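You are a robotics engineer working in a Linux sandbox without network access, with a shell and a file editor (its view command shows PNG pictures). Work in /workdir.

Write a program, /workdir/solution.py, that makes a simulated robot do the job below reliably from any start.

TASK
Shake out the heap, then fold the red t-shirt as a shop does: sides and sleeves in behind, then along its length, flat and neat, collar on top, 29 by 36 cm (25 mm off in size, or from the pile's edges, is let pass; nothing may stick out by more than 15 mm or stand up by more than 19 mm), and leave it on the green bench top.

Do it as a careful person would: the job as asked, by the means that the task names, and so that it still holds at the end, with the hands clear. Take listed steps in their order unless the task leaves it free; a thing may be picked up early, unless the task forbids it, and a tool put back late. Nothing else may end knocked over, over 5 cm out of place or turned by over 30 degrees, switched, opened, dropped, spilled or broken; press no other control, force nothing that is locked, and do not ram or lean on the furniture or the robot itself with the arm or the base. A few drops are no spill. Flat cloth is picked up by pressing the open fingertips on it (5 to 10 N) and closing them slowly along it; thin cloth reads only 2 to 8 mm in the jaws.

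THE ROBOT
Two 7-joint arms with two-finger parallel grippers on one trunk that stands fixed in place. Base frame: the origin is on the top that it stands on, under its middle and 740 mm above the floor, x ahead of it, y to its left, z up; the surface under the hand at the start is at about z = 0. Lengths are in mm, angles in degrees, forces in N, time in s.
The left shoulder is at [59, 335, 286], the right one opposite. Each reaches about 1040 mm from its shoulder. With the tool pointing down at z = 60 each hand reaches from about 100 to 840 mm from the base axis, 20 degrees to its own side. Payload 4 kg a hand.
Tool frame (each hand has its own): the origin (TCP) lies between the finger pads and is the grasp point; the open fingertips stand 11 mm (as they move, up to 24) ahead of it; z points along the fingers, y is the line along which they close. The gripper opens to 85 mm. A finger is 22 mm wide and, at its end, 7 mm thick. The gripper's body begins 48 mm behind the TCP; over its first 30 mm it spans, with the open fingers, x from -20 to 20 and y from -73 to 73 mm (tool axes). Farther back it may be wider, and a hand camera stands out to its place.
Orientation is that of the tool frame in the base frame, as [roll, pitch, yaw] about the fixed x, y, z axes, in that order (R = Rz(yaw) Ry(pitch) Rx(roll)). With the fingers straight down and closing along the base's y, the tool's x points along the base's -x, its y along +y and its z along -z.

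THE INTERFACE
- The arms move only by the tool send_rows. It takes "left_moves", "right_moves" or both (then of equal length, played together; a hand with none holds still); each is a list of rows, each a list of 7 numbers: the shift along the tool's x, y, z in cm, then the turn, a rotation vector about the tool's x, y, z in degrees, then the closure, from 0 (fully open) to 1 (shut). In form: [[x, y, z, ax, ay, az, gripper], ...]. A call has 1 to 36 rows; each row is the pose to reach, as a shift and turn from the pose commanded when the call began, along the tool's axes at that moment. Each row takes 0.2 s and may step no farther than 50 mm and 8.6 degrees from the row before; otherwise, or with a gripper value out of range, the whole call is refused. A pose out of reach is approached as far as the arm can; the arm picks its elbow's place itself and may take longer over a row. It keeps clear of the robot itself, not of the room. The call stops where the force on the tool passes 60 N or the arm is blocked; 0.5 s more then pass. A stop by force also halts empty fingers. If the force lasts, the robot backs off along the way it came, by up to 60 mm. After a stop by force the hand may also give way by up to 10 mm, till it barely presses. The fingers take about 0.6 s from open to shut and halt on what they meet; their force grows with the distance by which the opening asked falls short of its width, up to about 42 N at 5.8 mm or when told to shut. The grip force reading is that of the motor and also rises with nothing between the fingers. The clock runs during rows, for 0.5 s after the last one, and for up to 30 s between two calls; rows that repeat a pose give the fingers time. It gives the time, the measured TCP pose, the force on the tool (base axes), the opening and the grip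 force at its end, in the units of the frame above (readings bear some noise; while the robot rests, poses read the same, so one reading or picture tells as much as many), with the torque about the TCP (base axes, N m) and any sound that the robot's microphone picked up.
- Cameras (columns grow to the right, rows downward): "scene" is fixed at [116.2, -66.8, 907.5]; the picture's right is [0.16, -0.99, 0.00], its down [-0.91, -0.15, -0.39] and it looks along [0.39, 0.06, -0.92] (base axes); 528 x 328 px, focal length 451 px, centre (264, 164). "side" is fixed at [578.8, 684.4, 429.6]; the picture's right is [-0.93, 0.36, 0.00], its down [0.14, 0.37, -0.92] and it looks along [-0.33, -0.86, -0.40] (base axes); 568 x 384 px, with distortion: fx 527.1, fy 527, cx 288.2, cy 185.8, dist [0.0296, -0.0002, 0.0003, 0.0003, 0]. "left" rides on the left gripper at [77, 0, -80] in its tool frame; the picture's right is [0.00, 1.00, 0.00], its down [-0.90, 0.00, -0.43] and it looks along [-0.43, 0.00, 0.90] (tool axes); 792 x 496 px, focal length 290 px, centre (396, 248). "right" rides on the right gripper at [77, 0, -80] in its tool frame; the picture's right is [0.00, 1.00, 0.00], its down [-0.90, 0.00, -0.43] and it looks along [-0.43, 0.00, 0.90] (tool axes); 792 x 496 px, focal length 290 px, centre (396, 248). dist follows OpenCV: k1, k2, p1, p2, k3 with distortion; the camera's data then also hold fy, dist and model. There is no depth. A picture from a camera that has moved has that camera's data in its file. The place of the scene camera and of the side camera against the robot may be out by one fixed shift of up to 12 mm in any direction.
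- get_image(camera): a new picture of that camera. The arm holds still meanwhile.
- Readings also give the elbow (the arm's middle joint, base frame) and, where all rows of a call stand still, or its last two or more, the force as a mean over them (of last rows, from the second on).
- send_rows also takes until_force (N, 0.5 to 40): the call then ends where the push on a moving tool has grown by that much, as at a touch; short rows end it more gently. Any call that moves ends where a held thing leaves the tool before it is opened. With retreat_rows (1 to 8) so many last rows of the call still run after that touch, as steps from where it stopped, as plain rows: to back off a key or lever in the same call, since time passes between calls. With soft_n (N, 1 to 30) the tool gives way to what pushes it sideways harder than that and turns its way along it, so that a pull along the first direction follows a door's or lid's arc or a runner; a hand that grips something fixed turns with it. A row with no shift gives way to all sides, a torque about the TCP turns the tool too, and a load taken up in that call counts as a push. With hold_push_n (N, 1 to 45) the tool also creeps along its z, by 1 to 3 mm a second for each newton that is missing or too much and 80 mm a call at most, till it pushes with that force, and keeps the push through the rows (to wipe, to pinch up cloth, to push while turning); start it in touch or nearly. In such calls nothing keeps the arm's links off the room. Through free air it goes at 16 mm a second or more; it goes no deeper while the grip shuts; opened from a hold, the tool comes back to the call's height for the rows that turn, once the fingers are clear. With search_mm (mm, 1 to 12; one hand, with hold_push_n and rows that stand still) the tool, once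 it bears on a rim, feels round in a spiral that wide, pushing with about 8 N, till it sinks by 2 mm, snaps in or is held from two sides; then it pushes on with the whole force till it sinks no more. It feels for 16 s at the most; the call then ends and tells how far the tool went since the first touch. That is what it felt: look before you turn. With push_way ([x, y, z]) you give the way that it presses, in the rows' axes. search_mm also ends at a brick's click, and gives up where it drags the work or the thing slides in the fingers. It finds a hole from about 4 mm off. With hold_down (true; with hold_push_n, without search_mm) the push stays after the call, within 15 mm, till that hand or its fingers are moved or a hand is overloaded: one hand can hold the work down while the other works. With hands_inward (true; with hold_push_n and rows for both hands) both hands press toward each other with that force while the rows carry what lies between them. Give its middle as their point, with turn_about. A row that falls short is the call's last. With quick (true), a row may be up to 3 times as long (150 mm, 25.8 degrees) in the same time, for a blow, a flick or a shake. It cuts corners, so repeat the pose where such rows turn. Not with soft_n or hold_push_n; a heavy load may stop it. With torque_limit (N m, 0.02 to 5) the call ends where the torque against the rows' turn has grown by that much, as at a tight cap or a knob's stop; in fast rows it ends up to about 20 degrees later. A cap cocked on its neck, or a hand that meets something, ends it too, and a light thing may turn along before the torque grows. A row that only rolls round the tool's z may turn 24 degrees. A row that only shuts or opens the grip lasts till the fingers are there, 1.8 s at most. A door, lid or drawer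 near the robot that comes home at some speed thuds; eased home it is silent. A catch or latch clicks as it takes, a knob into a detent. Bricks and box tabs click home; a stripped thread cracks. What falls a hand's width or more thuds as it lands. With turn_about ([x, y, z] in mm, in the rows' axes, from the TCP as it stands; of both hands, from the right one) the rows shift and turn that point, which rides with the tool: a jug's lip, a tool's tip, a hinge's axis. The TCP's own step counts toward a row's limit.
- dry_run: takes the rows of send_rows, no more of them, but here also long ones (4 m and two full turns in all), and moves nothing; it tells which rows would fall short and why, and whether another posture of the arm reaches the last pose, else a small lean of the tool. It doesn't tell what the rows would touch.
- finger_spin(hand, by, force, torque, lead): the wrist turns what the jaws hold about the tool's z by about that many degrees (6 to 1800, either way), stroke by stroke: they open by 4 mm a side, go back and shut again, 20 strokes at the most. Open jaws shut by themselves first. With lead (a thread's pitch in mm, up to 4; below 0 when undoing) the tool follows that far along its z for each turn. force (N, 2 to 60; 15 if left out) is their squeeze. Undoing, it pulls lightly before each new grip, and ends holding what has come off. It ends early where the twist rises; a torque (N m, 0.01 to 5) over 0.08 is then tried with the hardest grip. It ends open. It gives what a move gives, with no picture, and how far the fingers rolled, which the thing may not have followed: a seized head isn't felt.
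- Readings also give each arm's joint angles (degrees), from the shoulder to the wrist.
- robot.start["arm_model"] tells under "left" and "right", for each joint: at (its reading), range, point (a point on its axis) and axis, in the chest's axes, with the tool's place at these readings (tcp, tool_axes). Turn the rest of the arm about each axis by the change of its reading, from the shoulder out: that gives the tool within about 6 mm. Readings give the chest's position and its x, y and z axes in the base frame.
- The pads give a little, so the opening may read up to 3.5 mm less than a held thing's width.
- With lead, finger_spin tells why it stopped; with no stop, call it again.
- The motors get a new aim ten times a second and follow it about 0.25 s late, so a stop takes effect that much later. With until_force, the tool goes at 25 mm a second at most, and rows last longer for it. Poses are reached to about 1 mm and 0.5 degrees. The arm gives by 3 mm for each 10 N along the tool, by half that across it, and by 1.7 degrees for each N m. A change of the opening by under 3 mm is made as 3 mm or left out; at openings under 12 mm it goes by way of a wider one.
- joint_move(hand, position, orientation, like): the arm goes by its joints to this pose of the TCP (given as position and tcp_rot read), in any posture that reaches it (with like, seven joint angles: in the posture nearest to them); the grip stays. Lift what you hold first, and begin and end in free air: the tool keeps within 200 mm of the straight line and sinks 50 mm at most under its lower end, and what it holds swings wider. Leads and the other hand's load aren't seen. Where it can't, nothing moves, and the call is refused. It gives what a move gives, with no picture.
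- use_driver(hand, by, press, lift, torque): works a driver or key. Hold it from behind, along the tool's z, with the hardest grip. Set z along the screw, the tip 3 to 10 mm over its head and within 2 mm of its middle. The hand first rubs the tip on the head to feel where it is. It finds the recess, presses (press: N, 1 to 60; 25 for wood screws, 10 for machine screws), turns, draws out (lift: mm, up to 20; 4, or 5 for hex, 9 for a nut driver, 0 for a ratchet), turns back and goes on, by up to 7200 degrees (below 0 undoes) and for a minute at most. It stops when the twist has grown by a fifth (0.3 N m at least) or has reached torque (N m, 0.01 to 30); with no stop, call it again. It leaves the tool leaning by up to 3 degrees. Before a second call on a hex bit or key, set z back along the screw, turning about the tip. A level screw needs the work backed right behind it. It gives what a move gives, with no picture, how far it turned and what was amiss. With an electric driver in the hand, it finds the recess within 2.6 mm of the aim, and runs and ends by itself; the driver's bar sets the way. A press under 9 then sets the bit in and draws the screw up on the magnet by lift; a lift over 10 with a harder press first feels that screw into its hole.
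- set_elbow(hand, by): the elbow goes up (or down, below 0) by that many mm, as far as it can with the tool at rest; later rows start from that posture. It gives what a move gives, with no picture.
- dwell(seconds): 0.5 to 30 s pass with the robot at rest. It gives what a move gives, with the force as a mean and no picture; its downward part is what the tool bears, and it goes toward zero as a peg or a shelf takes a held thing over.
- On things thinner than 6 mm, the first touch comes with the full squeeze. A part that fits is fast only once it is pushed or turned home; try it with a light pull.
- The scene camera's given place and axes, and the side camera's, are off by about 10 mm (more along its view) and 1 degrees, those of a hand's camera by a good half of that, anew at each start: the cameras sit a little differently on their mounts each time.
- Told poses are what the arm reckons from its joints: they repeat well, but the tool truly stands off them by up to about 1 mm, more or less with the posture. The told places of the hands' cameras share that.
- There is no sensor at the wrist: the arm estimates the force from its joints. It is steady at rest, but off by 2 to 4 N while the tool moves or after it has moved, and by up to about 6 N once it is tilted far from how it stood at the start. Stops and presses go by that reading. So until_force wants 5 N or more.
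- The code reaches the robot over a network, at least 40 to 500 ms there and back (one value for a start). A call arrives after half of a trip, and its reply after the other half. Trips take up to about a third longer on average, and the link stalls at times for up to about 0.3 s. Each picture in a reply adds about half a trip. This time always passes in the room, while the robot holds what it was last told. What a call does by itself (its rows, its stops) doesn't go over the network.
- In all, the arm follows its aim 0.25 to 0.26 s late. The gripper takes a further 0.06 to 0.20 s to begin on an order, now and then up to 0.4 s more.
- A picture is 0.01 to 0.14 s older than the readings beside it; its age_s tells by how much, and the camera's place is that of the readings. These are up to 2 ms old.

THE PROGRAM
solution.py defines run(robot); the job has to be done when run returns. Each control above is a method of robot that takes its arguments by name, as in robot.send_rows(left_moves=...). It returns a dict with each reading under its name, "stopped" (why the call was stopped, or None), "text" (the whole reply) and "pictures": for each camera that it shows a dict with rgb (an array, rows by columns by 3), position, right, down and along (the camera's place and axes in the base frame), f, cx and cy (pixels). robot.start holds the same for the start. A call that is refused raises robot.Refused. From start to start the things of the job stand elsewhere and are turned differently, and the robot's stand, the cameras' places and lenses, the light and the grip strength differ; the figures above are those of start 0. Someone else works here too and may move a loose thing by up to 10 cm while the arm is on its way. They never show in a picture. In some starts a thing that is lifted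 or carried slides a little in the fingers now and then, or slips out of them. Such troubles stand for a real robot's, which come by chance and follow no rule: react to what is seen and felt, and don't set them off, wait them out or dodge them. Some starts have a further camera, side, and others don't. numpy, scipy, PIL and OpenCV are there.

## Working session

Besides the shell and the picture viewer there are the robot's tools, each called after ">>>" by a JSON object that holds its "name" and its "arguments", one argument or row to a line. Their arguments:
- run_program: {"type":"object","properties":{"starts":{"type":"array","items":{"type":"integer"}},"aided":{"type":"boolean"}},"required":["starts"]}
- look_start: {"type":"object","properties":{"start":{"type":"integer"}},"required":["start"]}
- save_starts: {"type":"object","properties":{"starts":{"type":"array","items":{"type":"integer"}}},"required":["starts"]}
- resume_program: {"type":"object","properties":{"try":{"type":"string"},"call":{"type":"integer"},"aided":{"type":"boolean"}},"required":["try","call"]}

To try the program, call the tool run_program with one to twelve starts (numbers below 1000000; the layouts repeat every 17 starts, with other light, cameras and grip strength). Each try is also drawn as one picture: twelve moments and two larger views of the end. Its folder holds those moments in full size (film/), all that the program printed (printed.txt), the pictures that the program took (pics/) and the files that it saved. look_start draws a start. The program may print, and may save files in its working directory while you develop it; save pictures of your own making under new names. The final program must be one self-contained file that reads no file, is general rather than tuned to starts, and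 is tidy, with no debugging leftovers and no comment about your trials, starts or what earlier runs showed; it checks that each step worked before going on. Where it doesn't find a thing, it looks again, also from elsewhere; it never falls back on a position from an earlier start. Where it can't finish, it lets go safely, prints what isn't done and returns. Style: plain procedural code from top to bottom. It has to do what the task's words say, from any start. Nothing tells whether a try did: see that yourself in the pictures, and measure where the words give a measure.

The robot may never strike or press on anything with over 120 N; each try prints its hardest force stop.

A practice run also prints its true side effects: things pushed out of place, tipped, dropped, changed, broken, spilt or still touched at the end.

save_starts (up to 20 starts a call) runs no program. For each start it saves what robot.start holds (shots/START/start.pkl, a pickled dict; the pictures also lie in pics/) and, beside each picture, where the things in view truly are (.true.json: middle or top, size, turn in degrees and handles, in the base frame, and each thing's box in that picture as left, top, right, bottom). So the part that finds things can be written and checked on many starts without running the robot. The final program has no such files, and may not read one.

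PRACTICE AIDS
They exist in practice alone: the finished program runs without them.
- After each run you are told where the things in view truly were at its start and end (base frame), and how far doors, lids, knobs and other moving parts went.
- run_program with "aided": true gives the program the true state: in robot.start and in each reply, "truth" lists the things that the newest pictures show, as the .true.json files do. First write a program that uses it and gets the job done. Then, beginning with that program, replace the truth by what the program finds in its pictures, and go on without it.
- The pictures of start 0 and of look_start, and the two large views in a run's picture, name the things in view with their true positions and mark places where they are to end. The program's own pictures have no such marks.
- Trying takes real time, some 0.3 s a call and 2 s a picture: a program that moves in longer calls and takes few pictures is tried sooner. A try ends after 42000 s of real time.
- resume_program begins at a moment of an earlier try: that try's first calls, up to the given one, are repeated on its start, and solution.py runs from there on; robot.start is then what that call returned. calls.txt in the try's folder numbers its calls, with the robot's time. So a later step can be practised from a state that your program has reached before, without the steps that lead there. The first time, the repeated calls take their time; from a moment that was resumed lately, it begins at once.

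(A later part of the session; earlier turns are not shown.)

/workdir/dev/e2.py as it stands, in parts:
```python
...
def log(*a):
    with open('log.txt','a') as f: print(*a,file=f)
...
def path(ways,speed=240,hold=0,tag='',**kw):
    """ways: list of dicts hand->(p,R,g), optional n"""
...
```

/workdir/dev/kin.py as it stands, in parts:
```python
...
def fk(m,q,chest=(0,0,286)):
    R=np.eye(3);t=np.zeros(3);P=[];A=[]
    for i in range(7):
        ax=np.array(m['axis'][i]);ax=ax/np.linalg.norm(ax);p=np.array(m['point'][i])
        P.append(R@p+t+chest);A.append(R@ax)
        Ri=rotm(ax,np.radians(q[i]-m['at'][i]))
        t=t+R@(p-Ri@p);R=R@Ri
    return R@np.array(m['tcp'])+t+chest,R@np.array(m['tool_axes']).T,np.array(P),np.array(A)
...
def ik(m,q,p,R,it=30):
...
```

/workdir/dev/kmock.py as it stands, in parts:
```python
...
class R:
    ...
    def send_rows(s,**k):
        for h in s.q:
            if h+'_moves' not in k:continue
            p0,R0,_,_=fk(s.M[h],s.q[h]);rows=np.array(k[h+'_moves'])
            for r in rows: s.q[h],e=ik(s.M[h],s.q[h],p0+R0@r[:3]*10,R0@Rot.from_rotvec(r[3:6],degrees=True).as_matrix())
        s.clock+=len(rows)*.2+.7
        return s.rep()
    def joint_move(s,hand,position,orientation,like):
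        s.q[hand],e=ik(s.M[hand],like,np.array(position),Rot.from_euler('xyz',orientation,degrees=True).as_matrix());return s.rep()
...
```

```bash
cd /workdir; for s in 2 11 5 9 12; do echo == $s; grep -v '^    T' runs/005_start$s/log.txt | awk '/^stretch/{c++; if(c>1&&c<9){skip=3}} {if(skip>0){skip--}else print}' | head -34 | sed 's/ rows / r/; s/clock //; s/stop None//; s/F \[[^]]*\]//' | cut -c1-110 | paste -sd' ' | sed 's/   */ /g' | cut -c1-1500; done
```

```text
== 2
{'w': 60, 'dz': 2, 'push': 7, 'n': 6, 'shake': 0, 'last': 'sleeve'} jm left 8.1 [10.0, 17.7, -2.3, 86.5, 0.8, 75.8, -0.3] jm right 15.8 [-13.8, 3.2, -23.8, 99.4, 1.5, 77.7, -1.5] heap down r6 17.6 dt 1.8 real 20 left [524.9, 240.8, 99.4] err 1.0 w 64.0 q [10, 36, -2, 98, 1, 46, -1] heap close r3 18.8 dt 1.2 real 58 left [523.5, 241.1, 93.7] err 0.6 w 23.7 q [10, 36, -2, 98, 1, 46, -1] lift r17 22.7 dt 3.9 real 179 left [417.5, -28.5, 800.2] err 2.9 w 8.3 q [24, -14, -13, 84, -22, 21, 18] right [399.5, -329.5, 329.5] err 0.9 w 85.3 q [-20, -2, -18, 105, -2, 67, 2] lowest 2 351.0 trail r15 30.7 dt 8.0 real 274 left [423.4, 42.0, 373.7] err 204.4 w 8.3 q [-53, -17, -73, 145, 30, -44, -36] pinch down r15 33.8 dt 3.1 real 116 right [413.5, -14.3, 162.2] err 158.0 w 61.9 q [20, 34, -33, 95, 23, 55, -23] pinch close r8 37.3 dt 3.5 real 162 right [414.6, -14.3, 141.8] err 20.4 w 0.0 q [21, 35, -32, 96, 24, 53, -24] raise r13 38.0 dt 0.7 real 34 left [423.6, 42.2, 374.3] err 144.0 w 8.3 q [-52, -17, -73, 145, 30, -44, -36] right [414.8, -14.2, 142.1] err 385.6 w 0.0 q [21, 35, -32, 96, 24, 53, -24] release r4 40.0 dt 2.0 real 61 left [420.4, 180.1, 488.8] err 1.3 w 85.3 q [-27, -24, -7, 132, 93, -56, -78] lift r18 44.4 dt 4.4 real 113 left [400.5, 269.5, 330.7] err 1.0 w 85.3 q [-79, -6, -79, 104, 172, -68,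 -169] right [419.6, -28.3, 980.1] err 1.7 w 0.0 q [6, 2, -40, 28, 7, 61, -2] lowest 2 1.0 trail r9 45.9 dt 1.5 real 5 right [419.7, -28.3, 968.4] err 302.5 w 0.0 q [39, 12, -33, 2,
== 11
{'w': 85, 'dz': 2, 'push': 7, 'n': 8, 'shake': 1, 'last': 'sleeve'} jm left 7.9 [11.6, 18.6, -2.5, 85.3, 1.0, 76.3, -0.8] jm right 15.7 [-6.0, 2.8, -15.5, 99.6, 0.9, 77.7, -0.6] heap down r6 17.4 dt 1.7 real 23 left [526.5, 228.2, 98.1] err 1.3 w 64.0 q [12, 36, 0, 97, 0, 47, 0] heap close r3 19.1 dt 1.7 real 86 left [526.0, 229.4, 95.0] err 1.1 w 10.1 q [12, 37, 0, 97, 0, 46, 0] lift r17 23.0 dt 3.9 real 172 left [416.1, -27.6, 800.2] err 4.6 w 8.4 q [26, -14, -12, 84, -21, 21, 17] right [400.2, -330.1, 330.5] err 0.5 w 85.0 q [-11, -2, -10, 105, -1, 67, 1] shake r5 26.0 dt 3.0 real 103 left [420.8, -29.7, 799.7] err 0.9 w 8.4 q [28, -13, -10, 84, -20, 20, 17] lowest 2 362.0 trail r15 32.0 dt 6.0 real 193 left [419.0, 27.1, 374.7] err 223.5 w 8.4 q [6, 0, -35, 146, -2, -42, 0] pinch down r15 34.3 dt 2.3 real 85 right [419.4, -35.0, 154.5] err 148.2 w 85.0 q [23, 32, -25, 97, 17, 54, -17] pinch close r10 38.7 dt 4.4 real 209 right [419.7, -34.8, 128.3] err 26.2 w 0.0 q [24, 34, -24, 99, 18, 49, -18] raise r13 39.5 dt 0.8 real 34 left [419.1, 27.7, 374.6] err 154.0 w 8.4 q [6, -1, -35, 146, -2, -41, 0] right [419.8, -33.6, 127.1] err 390.2 w 0.0 q [24, 34, -24, 99, 18, 49, -18] release r4 42.1 dt 2.6 real 77 left [421.1, 179.3, 491.2] err 1.8 w 85.0 q [30, -28, 25, 133, 99, -27, -80] lift r18 49.5 dt 7.4 real 155 left [398.6, 269.5, 329.9] err 1.5 w 85.0 q [-102, -36, -65, 104, 140, -87, -130] right [421.6, -27.7, 980.0] err 2.8 w 0.0 q [16, 3, -29, 26, 5, 62, -1] shake r5 55.
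== 5
{'w': 45, 'dz': 0, 'push': 0, 'n': 4, 'shake': 0, 'last': 'hem'} jm left 8.5 [0.0, 0.9, -2.8, 107.1, 0.0, 71.9, 0.0] jm right 16.4 [-6.8, 2.8, -16.3, 99.5, 0.9, 77.8, -0.5] heap down r6 18.3 dt 1.9 real 23 left [404.1, 314.5, 100.1] err 1.0 w 64.3 q [-3, 24, -7, 122, 5, 34, -4] heap close r3 19.6 dt 1.3 real 62 left [405.0, 314.0, 95.2] err 0.2 w 24.8 q [-3, 25, -6, 122, 5, 33, -4] lift r18 24.1 dt 4.5 real 193 left [421.3, -32.3, 798.8] err 2.9 w 8.0 q [16, -14, -18, 83, -30, 21, 24] right [399.3, -330.2, 329.5] err 0.9 w 85.2 q [-12, -3, -11, 106, -1, 67, 1] lowest 2 358.0 trail r15 32.7 dt 8.6 real 260 left [420.2, 35.6, 373.6] err 213.7 w 8.0 q [-52, -14, -76, 145, 25, -43, -30] pinch down r14 35.5 dt 2.8 real 84 right [404.8, -18.6, 155.8] err 141.8 w 50.0 q [24, 32, -27, 97, 18, 54, -18] pinch close r7 37.2 dt 1.7 real 67 right [404.8, -19.1, 155.9] err 139.6 w 41.2 q [24, 32, -27, 97, 18, 53, -18] raise r13 38.5 dt 1.3 real 60 left [420.5, 36.0, 373.4] err 148.9 w 8.4 q [-52, -14, -76, 145, 25, -43, -29] right [405.0, -18.9, 156.5] err 371.0 w 0.0 q [24, 32, -27, 97, 18, 54, -18] release r4 40.9 dt 2.4 real 72 left [420.6, 179.5, 488.9] err 1.3 w 85.2 q [-24, -23, -5, 133, 93, -56, -77] lift r18 46.0 dt 5.1 real 106 left [399.4, 269.2, 330.4] err 1.1 w 85.2 q [-74, -4, -77, 104, 175, -67, -172] right [417.9, -32.6, 980.5] err 3.4 w 0.0 q [13, 1, -27, 28, 0, 61, 0] lowest 2 1.0 trail r9 48.3 dt 2.3 real 5 right [419.3, -31.2, 965.6] err 298.4 w 0.0 q [38, 12, -24, 2, 22
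== 9
{'w': 45, 'dz': -1, 'push': 0, 'n': 6, 'shake': 1, 'last': 'sleeve'} jm left 8.0 [12.0, 6.8, -12.4, 100.8, 1.8, 72.4, -1.8] jm right 16.1 [-13.8, 3.3, -23.7, 99.2, 1.4, 77.9, -1.2] heap down r6 17.8 dt 1.7 real 23 left [418.3, 195.4, 98.2] err 1.1 w 64.0 q [13, 28, -9, 115, 6, 37, -6] heap close r3 19.0 dt 1.2 real 56 left [418.9, 194.8, 94.6] err 0.6 w 24.7 q [14, 29, -9, 115, 7, 37, -6] lift r17 23.0 dt 4.0 real 179 left [418.4, -30.7, 799.8] err 1.8 w 7.5 q [24, -14, -13, 83, -23, 21, 19] right [399.7, -329.4, 330.1] err 0.7 w 85.3 q [-19, -2, -18, 105, -1, 67, 1] shake r5 25.9 dt 2.9 real 109 left [420.8, -29.9, 799.3] err 1.1 w 7.5 q [27, -13, -11, 84, -20, 21, 17] lowest 2 391.0 trail r16 33.2 dt 7.3 real 243 left [420.0, 1.6, 366.8] err 256.6 w 7.5 q [-21, 18, -76, 145, -20, -53, 27] pinch down r14 35.6 dt 2.4 real 92 right [433.3, -58.9, 169.0] err 161.7 w 49.1 q [15, 31, -31, 97, 18, 55, -19] pinch close r10 37.0 dt 1.4 real 67 right [433.1, -58.7, 169.2] err 159.4 w 43.2 q [15, 31, -31, 97, 18, 55, -19] raise r13 38.2 dt 1.2 real 63 left [418.7, 2.8, 365.6] err 178.6 w 7.5 q [-21, 18, -76, 145, -20, -53, 27] right [433.2, -58.9, 168.7] err 342.0 w 0.0 q [15, 31, -31, 97, 18, 55, -19] release r5 40.8 dt 2.6 real 84 left [420.7, 179.8, 490.2] err 0.8 w 85.3 q [-109, 40, -135, 132, -19, 3, 46] lift r17 45.0 dt 4.2 real 115 left [400.7, 268.8, 329.7] err 1.4 w 85.3 q [-138, 1, -145, 104, 0, 67, 3] right [422.3, -27.7, 979.9] err 3.3 w 0.0 q [8, 3, -40, 26, 10, 62, -2] s
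== 12
{'w': 85, 'dz': 0, 'push': 0, 'n': 8, 'shake': 1, 'last': 'hem'} jm left 8.0 [-28.7, 33.6, 20.6, 62.7, -11.3, 85.5, 8.1] jm right 15.7 [-1.7, 2.6, -10.8, 99.7, 0.4, 77.7, -0.2] heap down r6 17.7 dt 2.0 real 26 left [521.9, 673.2, 99.4] err 0.5 w 64.0 q [-28, 48, 17, 75, -14, 60, 10] heap close r3 19.1 dt 1.4 real 69 left [521.6, 673.1, 93.7] err 0.5 w 22.4 q [-28, 48, 17, 75, -15, 59, 10] lift r23 24.6 dt 5.5 real 209 left [417.9, -31.4, 798.3] err 3.0 w 6.3 q [5, -15, -25, 83, -42, 25, 33] right [400.0, -330.8, 330.3] err 0.9 w 85.1 q [-7, -3, -6, 106, 0, 67, 1] shake r5 34.1 dt 9.5 real 265 left [421.0, -29.2, 799.9] err 1.3 w 6.3 q [10, -14, -21, 83, -39, 23, 31] lowest 2 358.0 trail r15 43.9 dt 9.8 real 246 left [420.8, 34.8, 373.9] err 214.6 w 6.3 q [-51, -13, -76, 145, 23, -42, -28] pinch down r16 47.0 dt 3.1 real 67 right [404.9, -21.4, 173.2] err 184.2 w 85.1 q [21, 29, -29, 99, 16, 51, -18] pinch close r12 48.5 dt 1.5 real 42 right [404.7, -21.1, 173.1] err 172.5 w 85.1 q [21, 29, -29, 100, 16, 50, -18] raise r14 49.9 dt 1.4 real 56 left [423.1, 44.2, 368.1] err 147.3 w 7.6 q [-51, -14, -75, 145, 23, -41, -28] right [404.4, -21.3, 173.2] err 355.4 w 2.6 q [21, 29, -29, 100, 16, 50, -18] release r4 52.7 dt 2.8 real 71 left [420.6, 173.8, 493.4] err 7.1 w 85.1 q [-11, -24, 2, 132, 94, -48, -79] lift r17 57.2 dt 4.5 real 115 left [399.4, 269.3, 329.3] err 1.2 w 85.1 q [-73, -4, -77, 104, 175, -67, -173] right [421.6, -30.7, 979.4] err 1.8 w 2.6 q [14, 2, -28, 28, 2, 61,
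```

View /workdir/runs/005_start12/film.png

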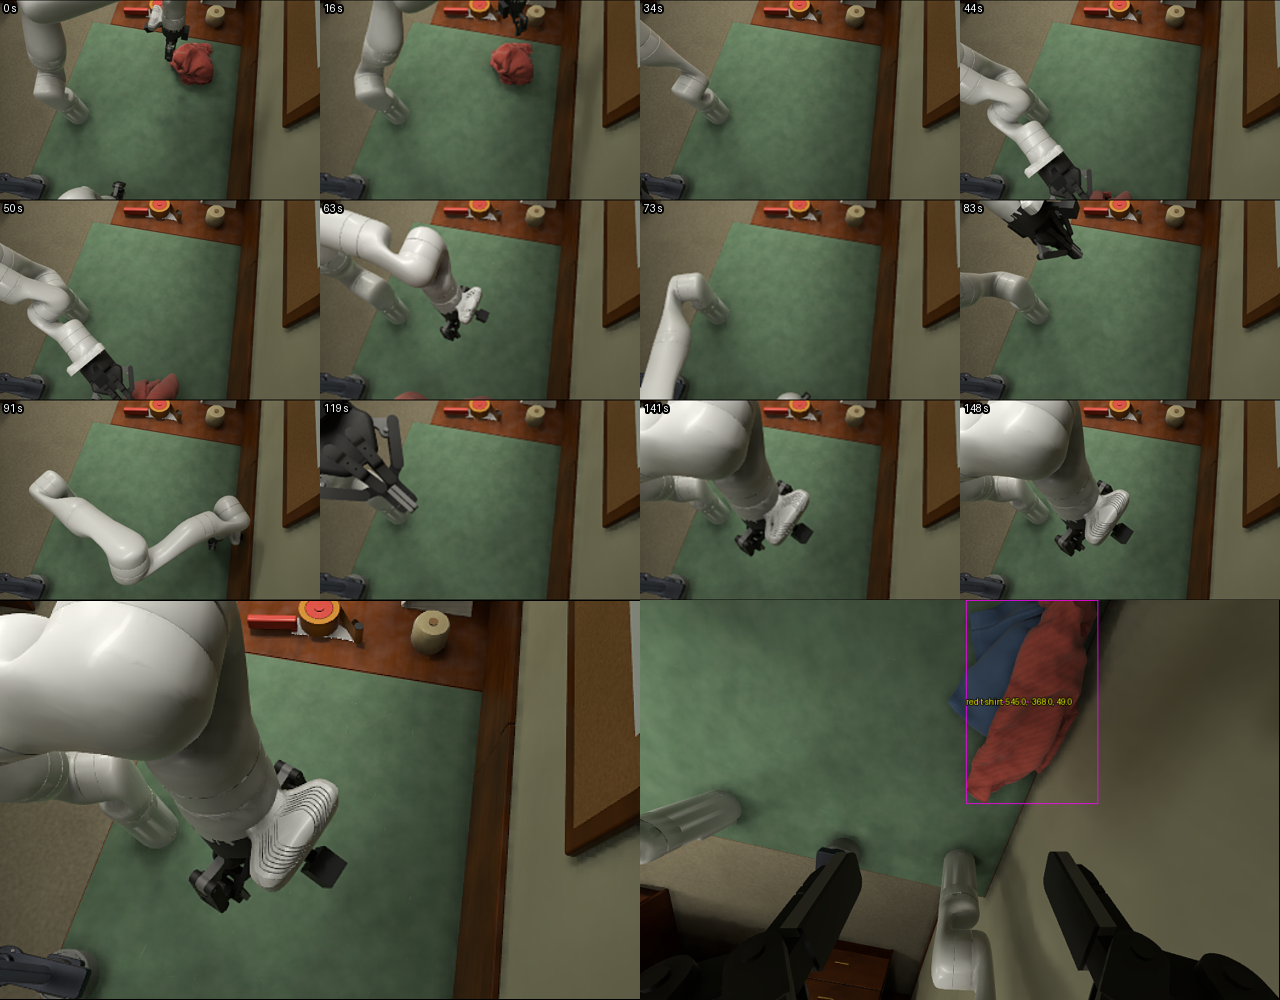

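```bash
cd /workdir; python3 - <<'E'
import re,numpy as np,glob,ast
best={}
for f in glob.glob('runs/005*/log.txt'):
    for l in open(f):
        if l.startswith('    T'):
            m=re.match(r'\s+T (\[\[.*\]\]) (\[.*?\])',l); P=np.array(ast.literal_eval(m[1])+[ast.literal_eval(m[2])])
            for i in range(5):
                for j in range(i): best[j,i]=max(best.get((j,i),0),np.linalg.norm(P[i]-P[j]))
print({k:round(v) for k,v in best.items()})
E
cat > solution.py <<'E'
import time, pickle
import numpy as np
from scipy.spatial.transform import Rotation as Rot
SH={'left':np.array([60,330,286.]),'right':np.array([60,-330,286.])}
S={};D=[]
def pose(h):
    r=S['r']
    return np.array(r[h+'_position'],float), Rot.from_euler('xyz',r[h+'_tcp_rot'],degrees=True)
def tool(a,t=0,r=0):
    return Rot.from_euler('z',a,degrees=True)*Rot.from_euler('y',-t,degrees=True)*Rot.from_euler('xyz',[180,0,180],degrees=True)*Rot.from_euler('z',r,degrees=True)
def az(h,p): return np.degrees(np.arctan2(p[1]-SH[h][1],p[0]-SH[h][0]))
def rec(kind,a,r):
    r={k:v for k,v in r.items() if k not in('pictures','truth')}
    D.append((kind,a,S['r'],r)); S['r']=r
    pickle.dump(D,open('d.pkl','wb'))
    return r
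def go(h,p,R,speed=240,quick=False,g=0,hold=0,kind='go'):
    p0,R0=pose(h); rv=(R0.inv()*R).as_rotvec(degrees=True); d=R0.inv().apply(np.array(p)-p0)
    n=int(max(1,np.ceil(np.linalg.norm(d)/speed/.2),np.ceil(np.linalg.norm(rv)/(24 if quick else 8.3))))
    a={h+'_moves':[[float(x) for x in (*(d*min(i,n)/n/10),*(rv*min(i,n)/n),g)] for i in range(1,n+1+hold)]}
    if quick:a['quick']=True
    return rec(kind,a,S['robot'].send_rows(**a))
def jm(h,p,R,like):
    a=dict(hand=h,position=[float(x) for x in p],orientation=[float(x) for x in R.as_euler('xyz',degrees=True)],like=[float(x) for x in like])
    try: return rec('jm',a,S['robot'].joint_move(**a))
    except S['robot'].Refused as e: D.append(('refused',a,str(e),None))
def run(robot):
    S['robot']=robot; S['r']={k:v for k,v in robot.start.items() if k not in('pictures','truth')}
    key=int(robot.start['left_position'][0]*10+.5)
    v={5126:0,4267:1,4309:2,5201:3,4296:4,4276:5}[key]
    rng=np.random.default_rng(v)
    p=[300,520,560]; jm('left',p,tool(az('left',p),40,180),[-az('left',p),-20,0,90,0,70,0])
    h='right'
    for rep in range(5):
        roll=rng.choice([180,90,-90,135,-135])
        p=[400,-200,300]; jm(h,p,tool(az(h,p),0,roll),[az(h,p),10,0,100,0,70,(roll%360)-180])
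        for i in range(9):
            for _ in range(200):
                z=rng.choice([60,60,200,400,600,800,950]); p=np.array([rng.uniform(200,600),rng.uniform(-400,(-30 if z<300 else 100) if v<5 else 250),z])
                t=float(np.clip((z-350)/6.5+rng.uniform(-5,15),0,95)) if z>100 else 0
                R=tool(az(h,p)+rng.uniform(-25,25)*(v%2),t,roll+rng.uniform(-30,30)*(v>2))
                w=p-R.apply([0,0,310])-SH[h]
                if 330<np.linalg.norm(w)<700 and np.hypot(w[0],w[1])>110: break
            q=rng.random()<.35
            go(h,p,R,speed=600 if q else 240,quick=bool(q))
            if rng.random()<.25: go(h,*pose(h),hold=5,kind='still')
            if rng.random()<.15:
                a=dict(hand=h,by=float(rng.choice([-30,30,100])))
                try: rec('elbow',a,robot.set_elbow(**a))
                except robot.Refused as e: D.append(('refused',a,str(e),None))
    pickle.dump(D,open('d.pkl','wb'))
E
```

```text
{(0, 1): 349, (0, 2): 409, (1, 2): 399, (0, 3): 445, (1, 3): 480, (2, 3): 381, (0, 4): 234, (1, 4): 442, (2, 4): 291, (3, 4): 248}
```

>>> {"name": "run_program", "arguments": {
  "starts": [0,2,11,5,9,12]
}}

```text
start 0: the program ran to its end; ended at 186 s after 65 calls; force stops 0; side effects: none; picture: runs/006_start0/film.png
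truly, at the start (base frame, mm): green bench top top [348.0, -199.0, 0.0], turned 90.0 degrees; red t-shirt middle [428.0, 259.0, 44.0], its own corners (two of the hem, then the upper outer ends) [[520.0, 236.0, 5.0], [411.0, 245.0, 2.0], [548.0, 353.0, 12.0], [472.0, 179.0, 1.0]], the middle of its top edge [335.0, 327.0, 4.0], 12% lying open
truly, at the end (base frame, mm): green bench top top [348.0, -199.0, 0.0], turned 90.0 degrees; red t-shirt middle [428.0, 259.0, 44.0], its own corners (two of the hem, then the upper outer ends) [[520.0, 236.0, 5.0], [411.0, 245.0, 2.0], [548.0, 353.0, 12.0], [472.0, 179.0, 1.0]], the middle of its top edge [335.0, 327.0, 4.0], 12% lying open

start 2: the program ran to its end; ended at 165 s after 68 calls; force stops 0; side effects: none; picture: runs/006_start2/film.png
truly, at the start (base frame, mm): green bench top top [348.0, -199.0, 0.0], turned 90.0 degrees; red t-shirt middle [524.0, 241.0, 44.0], its own corners (two of the hem, then the upper outer ends) [[617.0, 224.0, 5.0], [508.0, 226.0, 2.0], [636.0, 343.0, 12.0], [573.0, 165.0, 1.0]], the middle of its top edge [426.0, 303.0, 4.0], 12% lying open
truly, at the end (base frame, mm): green bench top top [348.0, -199.0, 0.0], turned 90.0 degrees; red t-shirt middle [524.0, 241.0, 44.0], its own corners (two of the hem, then the upper outer ends) [[617.0, 224.0, 5.0], [508.0, 226.0, 2.0], [636.0, 343.0, 12.0], [573.0, 165.0, 1.0]], the middle of its top edge [426.0, 303.0, 4.0], 12% lying open

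start 11: the program ran to its end; ended at 192 s after 71 calls; force stops 0; side effects: none; picture: runs/006_start11/film.png
truly, at the start (base frame, mm): green bench top top [348.0, -199.0, 0.0], turned 90.0 degrees; red t-shirt middle [526.0, 229.0, 44.0], its own corners (two of the hem, then the upper outer ends) [[620.0, 236.0, 4.0], [515.0, 209.0, 2.0], [608.0, 356.0, 12.0], [594.0, 167.0, 1.0]], the middle of its top edge [415.0, 262.0, 4.0], 12% lying open
truly, at the end (base frame, mm): green bench top top [348.0, -199.0, 0.0], turned 90.0 degrees; red t-shirt middle [526.0, 229.0, 44.0], its own corners (two of the hem, then the upper outer ends) [[620.0, 236.0, 4.0], [515.0, 209.0, 2.0], [608.0, 356.0, 12.0], [594.0, 167.0, 1.0]], the middle of its top edge [415.0, 262.0, 4.0], 12% lying open

start 5: the program ran to its end; ended at 208 s after 70 calls; force stops 0; side effects: none; picture: runs/006_start5/film.png
truly, at the start (base frame, mm): green bench top top [348.0, -149.0, 0.0], turned 90.0 degrees; red t-shirt middle [405.0, 314.0, 44.0], its own corners (two of the hem, then the upper outer ends) [[500.0, 308.0, 5.0], [392.0, 296.0, 2.0], [505.0, 428.0, 12.0], [464.0, 243.0, 1.0]], the middle of its top edge [301.0, 363.0, 4.0], 12% lying open; twine spool middle [588.0, 625.0, 39.0], turned 90.0 degrees; red tape gun middle [257.0, 619.0, 29.0], turned 10.0 degrees
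truly, at the end (base frame, mm): green bench top top [348.0, -149.0, 0.0], turned 90.0 degrees; red t-shirt middle [405.0, 314.0, 44.0], its own corners (two of the hem, then the upper outer ends) [[500.0, 308.0, 5.0], [392.0, 296.0, 2.0], [505.0, 428.0, 12.0], [464.0, 243.0, 1.0]], the middle of its top edge [301.0, 363.0, 4.0], 12% lying open

start 9: the program ran to its end; ended at 179 s after 66 calls; force stops 0; side effects: none; picture: runs/006_start9/film.png
truly, at the start (base frame, mm): green bench top top [348.0, -249.0, 0.0], turned 90.0 degrees; red t-shirt middle [419.0, 195.0, 44.0], its own corners (two of the hem, then the upper outer ends) [[511.0, 216.0, 5.0], [411.0, 174.0, 2.0], [481.0, 333.0, 12.0], [496.0, 145.0, 1.0]], the middle of its top edge [305.0, 212.0, 4.0], 12% lying open
truly, at the end (base frame, mm): green bench top top [348.0, -249.0, 0.0], turned 90.0 degrees; red t-shirt middle [419.0, 195.0, 44.0], its own corners (two of the hem, then the upper outer ends) [[511.0, 216.0, 5.0], [411.0, 174.0, 2.0], [481.0, 333.0, 12.0], [496.0, 145.0, 1.0]], the middle of its top edge [305.0, 212.0, 4.0], 12% lying open

start 12: the program ran to its end; ended at 189 s after 72 calls; force stops 0; side effects: shore shorts was pushed out of place; picture: runs/006_start12/film.png
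truly, at the start (base frame, mm): green bench top top [348.0, 201.0, 0.0], turned 90.0 degrees; red t-shirt middle [522.0, 673.0, 44.0], its own corners (two of the hem, then the upper outer ends) [[616.0, 686.0, 4.0], [513.0, 653.0, 2.0], [595.0, 806.0, 12.0], [594.0, 617.0, 1.0]], the middle of its top edge [410.0, 699.0, 4.0], 12% lying open; blue shorts middle [474.0, -300.0, 33.0], its own corners (two of the hem, then the upper outer ends) [[520.0, -311.0, 1.0], [511.0, -181.0, 1.0], [406.0, -182.0, 6.0], [381.0, -331.0, 2.0]], the middle of its top edge [454.0, -225.0, 1.0], 18% lying open
truly, at the end (base frame, mm): green bench top top [348.0, 201.0, 0.0], turned 90.0 degrees; red t-shirt middle [522.0, 673.0, 44.0], its own corners (two of the hem, then the upper outer ends) [[616.0, 686.0, 4.0], [513.0, 653.0, 2.0], [595.0, 806.0, 12.0], [594.0, 617.0, 1.0]], the middle of its top edge [410.0, 699.0, 4.0], 12% lying open; blue shorts middle [489.0, -354.0, 29.0], its own corners (two of the hem, then the upper outer ends) [[524.0, -367.0, 2.0], [564.0, -210.0, 2.0], [452.0, -217.0, 6.0], [386.0, -342.0, 2.0]], the middle of its top edge [487.0, -271.0, 2.0], 19% lying open
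```

```bash
cd /workdir; cat > dev/an1.py <<'E'
import pickle,glob,numpy as np,sys
sys.path.insert(0,'dev')
from kin import *
np.set_printoptions(precision=0,suppress=True,linewidth=200)
def swivel(m,q):
    p,R,P,A=fk(m,q);s,e,w=P[1],P[3],P[5];n=(w-s)/np.linalg.norm(w-s);up=np.array([0,0,1.])-n*n[2];up/=np.linalg.norm(up)
    return np.degrees(np.arctan2((e-s)@np.cross(up,n),(e-s)@up))
if __name__=='__main__':
  for s in sys.argv[1:]:
    M=pickle.load(open(f'shots/{s}/start.pkl','rb'))['arm_model']
    D=pickle.load(open(f'runs/006_start{s}/d.pkl','rb'))
    for kind,a,r0,r1 in D[1:]:
        if kind=='refused': print('REF',r0[:100]);continue
        h='right';m=M[h];q0=np.array(r0[h+'_joint angles']);q1=np.array(r1[h+'_joint angles']);dt=r1['clock']-r0['clock']
        if kind in('go','still'):
            p0,R0,_,_=fk(m,q0);q=q0;rows=np.array(a[h+'_moves']);vm=[]
            for r in rows:
                qn,e=ik(m,q,p0+R0@r[:3]*10,R0@Rot.from_rotvec(r[3:6],degrees=True).as_matrix());vm.append(np.abs(qn-q).max());q=qn
            print(kind,'Q' if a.get('quick') else ' ',len(rows),f'{dt-.2*len(rows):.1f}',f'vmax {max(vm):.0f}',q1,q1-q,f'sw {swivel(m,q0):.0f}>{swivel(m,q1):.0f} mine {swivel(m,q):.0f}',r1['stopped'] or '',[k[:20]+str(v)[:70] for k,v in r1.items() if 'short' in k or 'note' in k])
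        else: print(kind,f'{dt:.1f}',a.get('by',''),q1,f'sw {swivel(m,q0):.0f}>{swivel(m,q1):.0f}',f'dq {np.abs(q1-q0).max():.0f}')
E
python3 dev/an1.py 0 | sed 's/\. / /g; s/\.\]/]/g; s/  */ /g; s/ \[\]//'
```

```text
jm 9.8 [ 70 12 61 100 -11 74 -31] sw -28>15 dq 179
go 4 0.8 vmax 3 [ 74 9 58 87 -11 67 -35] [-1 -0 -2 -0 1 -0 -1] sw 15>12 mine 12
still 6 0.6 vmax 0 [ 74 9 58 88 -11 67 -35] [ 0 0 0 0 0 0 -0] sw 12>12 mine 12
go Q 3 1.1 vmax 17 [ 98 -14 24 79 15 70 -57] [-3 0 -2 -0 -2 -0 1] sw 12>-16 mine -17
still 6 0.6 vmax 0 [ 98 -15 24 79 15 70 -57] [-0 -0 -0 0 0 0 -0] sw -16>-16 mine -16
go 8 0.8 vmax 8 [ 84 -11 56 99 13 65 -57] [-0 -0 -0 0 -0 -0 0] sw -16>-15 mine -14
go 7 0.7 vmax 10 [ 91 -22 14 83 19 76 -62] [-2 1 -1 -1 -1 0 1] sw -15>-20 mine -22
go Q 1 0.7 vmax 6 [ 86 -21 21 80 22 82 -64] [ 1 -0 1 -0 0 0 -0] sw -20>-28 mine -26
elbow 1.5 30.0 [ 67 -19 13 79 13 79 -56] sw -28>-14 dq 19
go Q 5 1.6 vmax 19 [ 34 31 48 95 -26 65 -21] [-4 -3 -8 -0 5 -2 -4] sw -14>25 mine 31
go Q 5 0.9 vmax 16 [ 74 -14 16 74 11 82 -54] [-6 1 -3 -1 -2 -0 2] sw 25>-11 mine -16
go 4 0.6 vmax 4 [ 72 1 22 67 -2 69 -44] [-3 0 -2 -0 -0 0 0] sw -11>1 mine 1
go 4 1.4 vmax 8 [ 80 -22 6 92 7 56 -51] [ 0 -1 0 1 -0 -1 1] sw 1>-7 mine -6
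jm 3.3 [ 71 13 63 100 -12 75 -30] sw -7>16 dq 57
go 6 0.6 vmax 8 [ 70 31 35 129 -36 30 -7] [-1 -0 -1 -0 1 -0 -2] sw 16>17 mine 18
go Q 3 1.3 vmax 25 [109 -13 36 100 11 75 -57] [-8 1 -6 1 -2 -1 2] sw 17>-14 mine -17
go Q 6 2.4 vmax 49 [151 -13 98 37 40 49 -58] [ 1 -2 -5 -1 7 2 -2] sw -14>-34 mine -28
still 6 0.6 vmax 0 [151 -13 98 37 40 49 -58] [0 0 0 0 0 0 0] sw -34>-34 mine -34
go 6 1.3 vmax 20 [109 -16 37 66 40 55 -68] [ 4 -1 1 1 4 1 -3] sw -34>-31 mine -28
go 6 0.8 vmax 6 [ 99 -27 23 85 37 82 -77] [ 0 -0 0 -0 -0 0 1] sw -31>-45 mine -44
elbow 2.1 30.0 [ 62 -22 11 84 14 73 -57] sw -45>-16 dq 38
go 6 0.9 vmax 7 [ 65 -5 13 49 4 72 -47] [-4 -0 -3 0 -1 -0 0] sw -16>-4 mine -5
go 5 1.3 vmax 4 [ 71 -6 7 68 2 84 -46] [ 1 -0 1 0 0 -0 -0] sw -4>-2 mine -1
go 10 1.4 vmax 6 [ 38 12 44 52 -16 82 -36] [-0 0 -0 -0 -0 0 0] sw -2>16 mine 16
go 10 1.4 vmax 7 [ 48 34 32 85 -18 67 -30] [ 0 0 1 0 -0 -0 0] sw 16>18 mine 18
still 6 0.6 vmax 0 [ 49 34 32 85 -18 67 -30] [0 0 0 0 0 0 0] sw 18>18 mine 18
jm 2.2 [ 70 12 60 100 -11 74 -31] sw 18>15 dq 29
go Q 6 1.1 vmax 23 [ 82 -14 22 50 35 55 -61] [-5 1 -1 -1 -6 -1 3] sw 15>-30 mine -34
go 13 0.7 vmax 9 [ 60 36 42 46 -27 90 -32] [-1 0 -3 -1 2 -0 -2] sw -30>29 mine 31
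still 6 0.6 vmax 0 [ 60 36 42 46 -27 90 -32] [-0 -0 0 0 0 0 0] sw 29>29 mine 29
go 8 0.6 vmax 11 [ 59 44 35 100 -34 47 -15] [-1 -0 -1 0 0 -0 0] sw 29>23 mine 24
still 6 0.6 vmax 0 [ 59 44 35 100 -34 47 -15] [ 0 0 0 -0 0 0 -0] sw 23>23 mine 23
go 20 1.9 vmax 23 [ 77 -21 26 58 70 59 -77] [-5 1 -1 0 -4 -2 0] sw 23>-57 mine -62
go 8 1.3 vmax 6 [ 77 -31 20 88 47 88 -86] [ 1 -0 0 0 0 0 -0] sw -57>-58 mine -57
go 10 0.8 vmax 11 [ 98 7 41 86 -7 70 -39] [-4 -0 -5 0 1 -0 -1] sw -58>7 mine 8
go 9 1.0 vmax 8 [ 60 18 59 115 -19 57 -22] [-1 -0 -1 -0 1 0 -0] sw 7>19 mine 20
go Q 6 1.5 vmax 24 [ 69 -16 32 61 37 65 -65] [-6 1 -2 -1 -5 -1 2] sw 19>-33 mine -38
elbow 1.6 30.0 [ 46 -13 23 62 22 60 -58] sw -33>-18 dq 22
go 2 0.7 vmax 7 [ 41 -15 23 71 28 46 -62] [-1 -0 -0 0 -0 -0 0] sw -18>-20 mine -20
jm 5.5 [-22 15 -53 97 12 74 32] sw -20>-16 dq 94
go 15 1.3 vmax 10 [-27 -14 -34 54 -49 48 70] [ 5 1 1 0 4 -2 -1] sw -16>36 mine 39
go 12 1.1 vmax 17 [-18 14 -69 83 14 87 31] [ 2 -2 5 0 -3 -1 3] sw 36>-20 mine -23
go 3 1.4 vmax 5 [-20 17 -63 82 20 72 29] [ 0 -0 1 -0 -1 0 1] sw -20>-21 mine -22
go Q 4 0.8 vmax 13 [ 5 39 -42 120 45 37 1] [ 0 0 -0 0 1 -0 -2] sw -21>-26 mine -26
go 19 1.8 vmax 27 [-29 2 -56 45 4 39 44] [13 0 12 -1 1 1 -0] sw -26>-4 mine -3
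go Q 8 2.9 vmax 34 [-10 39 -28 110 29 38 18] [ 6 -3 9 -0 -8 -3 7] sw -4>-18 mine -24
elbow 1.8 30.0 [ 6 35 -5 111 5 34 40] sw -18>-3 dq 24
go 4 1.4 vmax 8 [19 47 -8 84 8 49 39] [-0 0 -1 -0 0 0 -0] sw -3>-7 mine -7
still 6 1.4 vmax 0 [19 47 -8 84 8 49 39] [0 0 0 0 0 0 0] sw -7>-7 mine -7
go 4 1.3 vmax 6 [ 13 23 -11 99 5 58 41] [-0 0 -0 0 0 -0 0] sw -7>-5 mine -5
go 5 1.4 vmax 4 [ 4 43 -3 93 3 44 43] [ 1 -0 1 0 -1 -0 1] sw -5>-3 mine -4
jm 3.8 [-22 15 -54 97 12 74 31] sw -3>-16 dq 51
go 8 0.8 vmax 7 [ -8 11 -61 55 18 85 35] [ 1 0 0 -0 0 0 -0] sw -16>-20 mine -19
still 6 0.6 vmax 0 [ -8 11 -61 55 18 85 35] [0 0 0 0 0 0 0] sw -20>-20 mine -20
go 8 0.7 vmax 12 [-38 -10 -27 71 -22 38 60] [ 6 1 4 0 3 -1 -2] sw -20>13 mine 16
go 11 1.3 vmax 9 [ -6 22 -58 76 25 72 27] [ 1 -0 1 -0 -1 -0 1] sw 13>-26 mine -27
still 6 1.4 vmax 0 [ -6 22 -58 76 25 72 26] [ 0 0 0 0 0 -0 -0] sw -26>-26 mine -26
go 13 0.6 vmax 12 [-37 2 -47 44 5 39 43] [ 6 -1 7 -0 -2 0 0] sw -26>-4 mine -6
go 17 1.5 vmax 17 [ 6 39 -54 89 33 69 18] [ 2 -2 5 0 -4 -2 4] sw -4>-34 mine -38
go 17 0.7 vmax 17 [-31 -11 -17 54 -23 43 58] [ 8 0 4 -0 7 -1 -3] sw -34>17 mine 21
still 6 1.4 vmax 0 [-31 -12 -17 55 -23 42 58] [ 0 -0 0 1 -0 -1 0] sw 17>17 mine 17
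go 20 1.0 vmax 18 [ 3 34 -33 124 36 31 9] [ 5 -3 8 0 -7 -3 7] sw 17>-19 mine -24
go 12 1.4 vmax 23 [-15 -26 -22 86 -40 80 80] [ 3 1 1 -0 2 -1 -2] sw -19>44 mine 48
go 10 0.8 vmax 14 [-18 19 -45 112 16 56 28] [ 5 -2 7 0 -4 -1 4] sw 44>-16 mine -20
```

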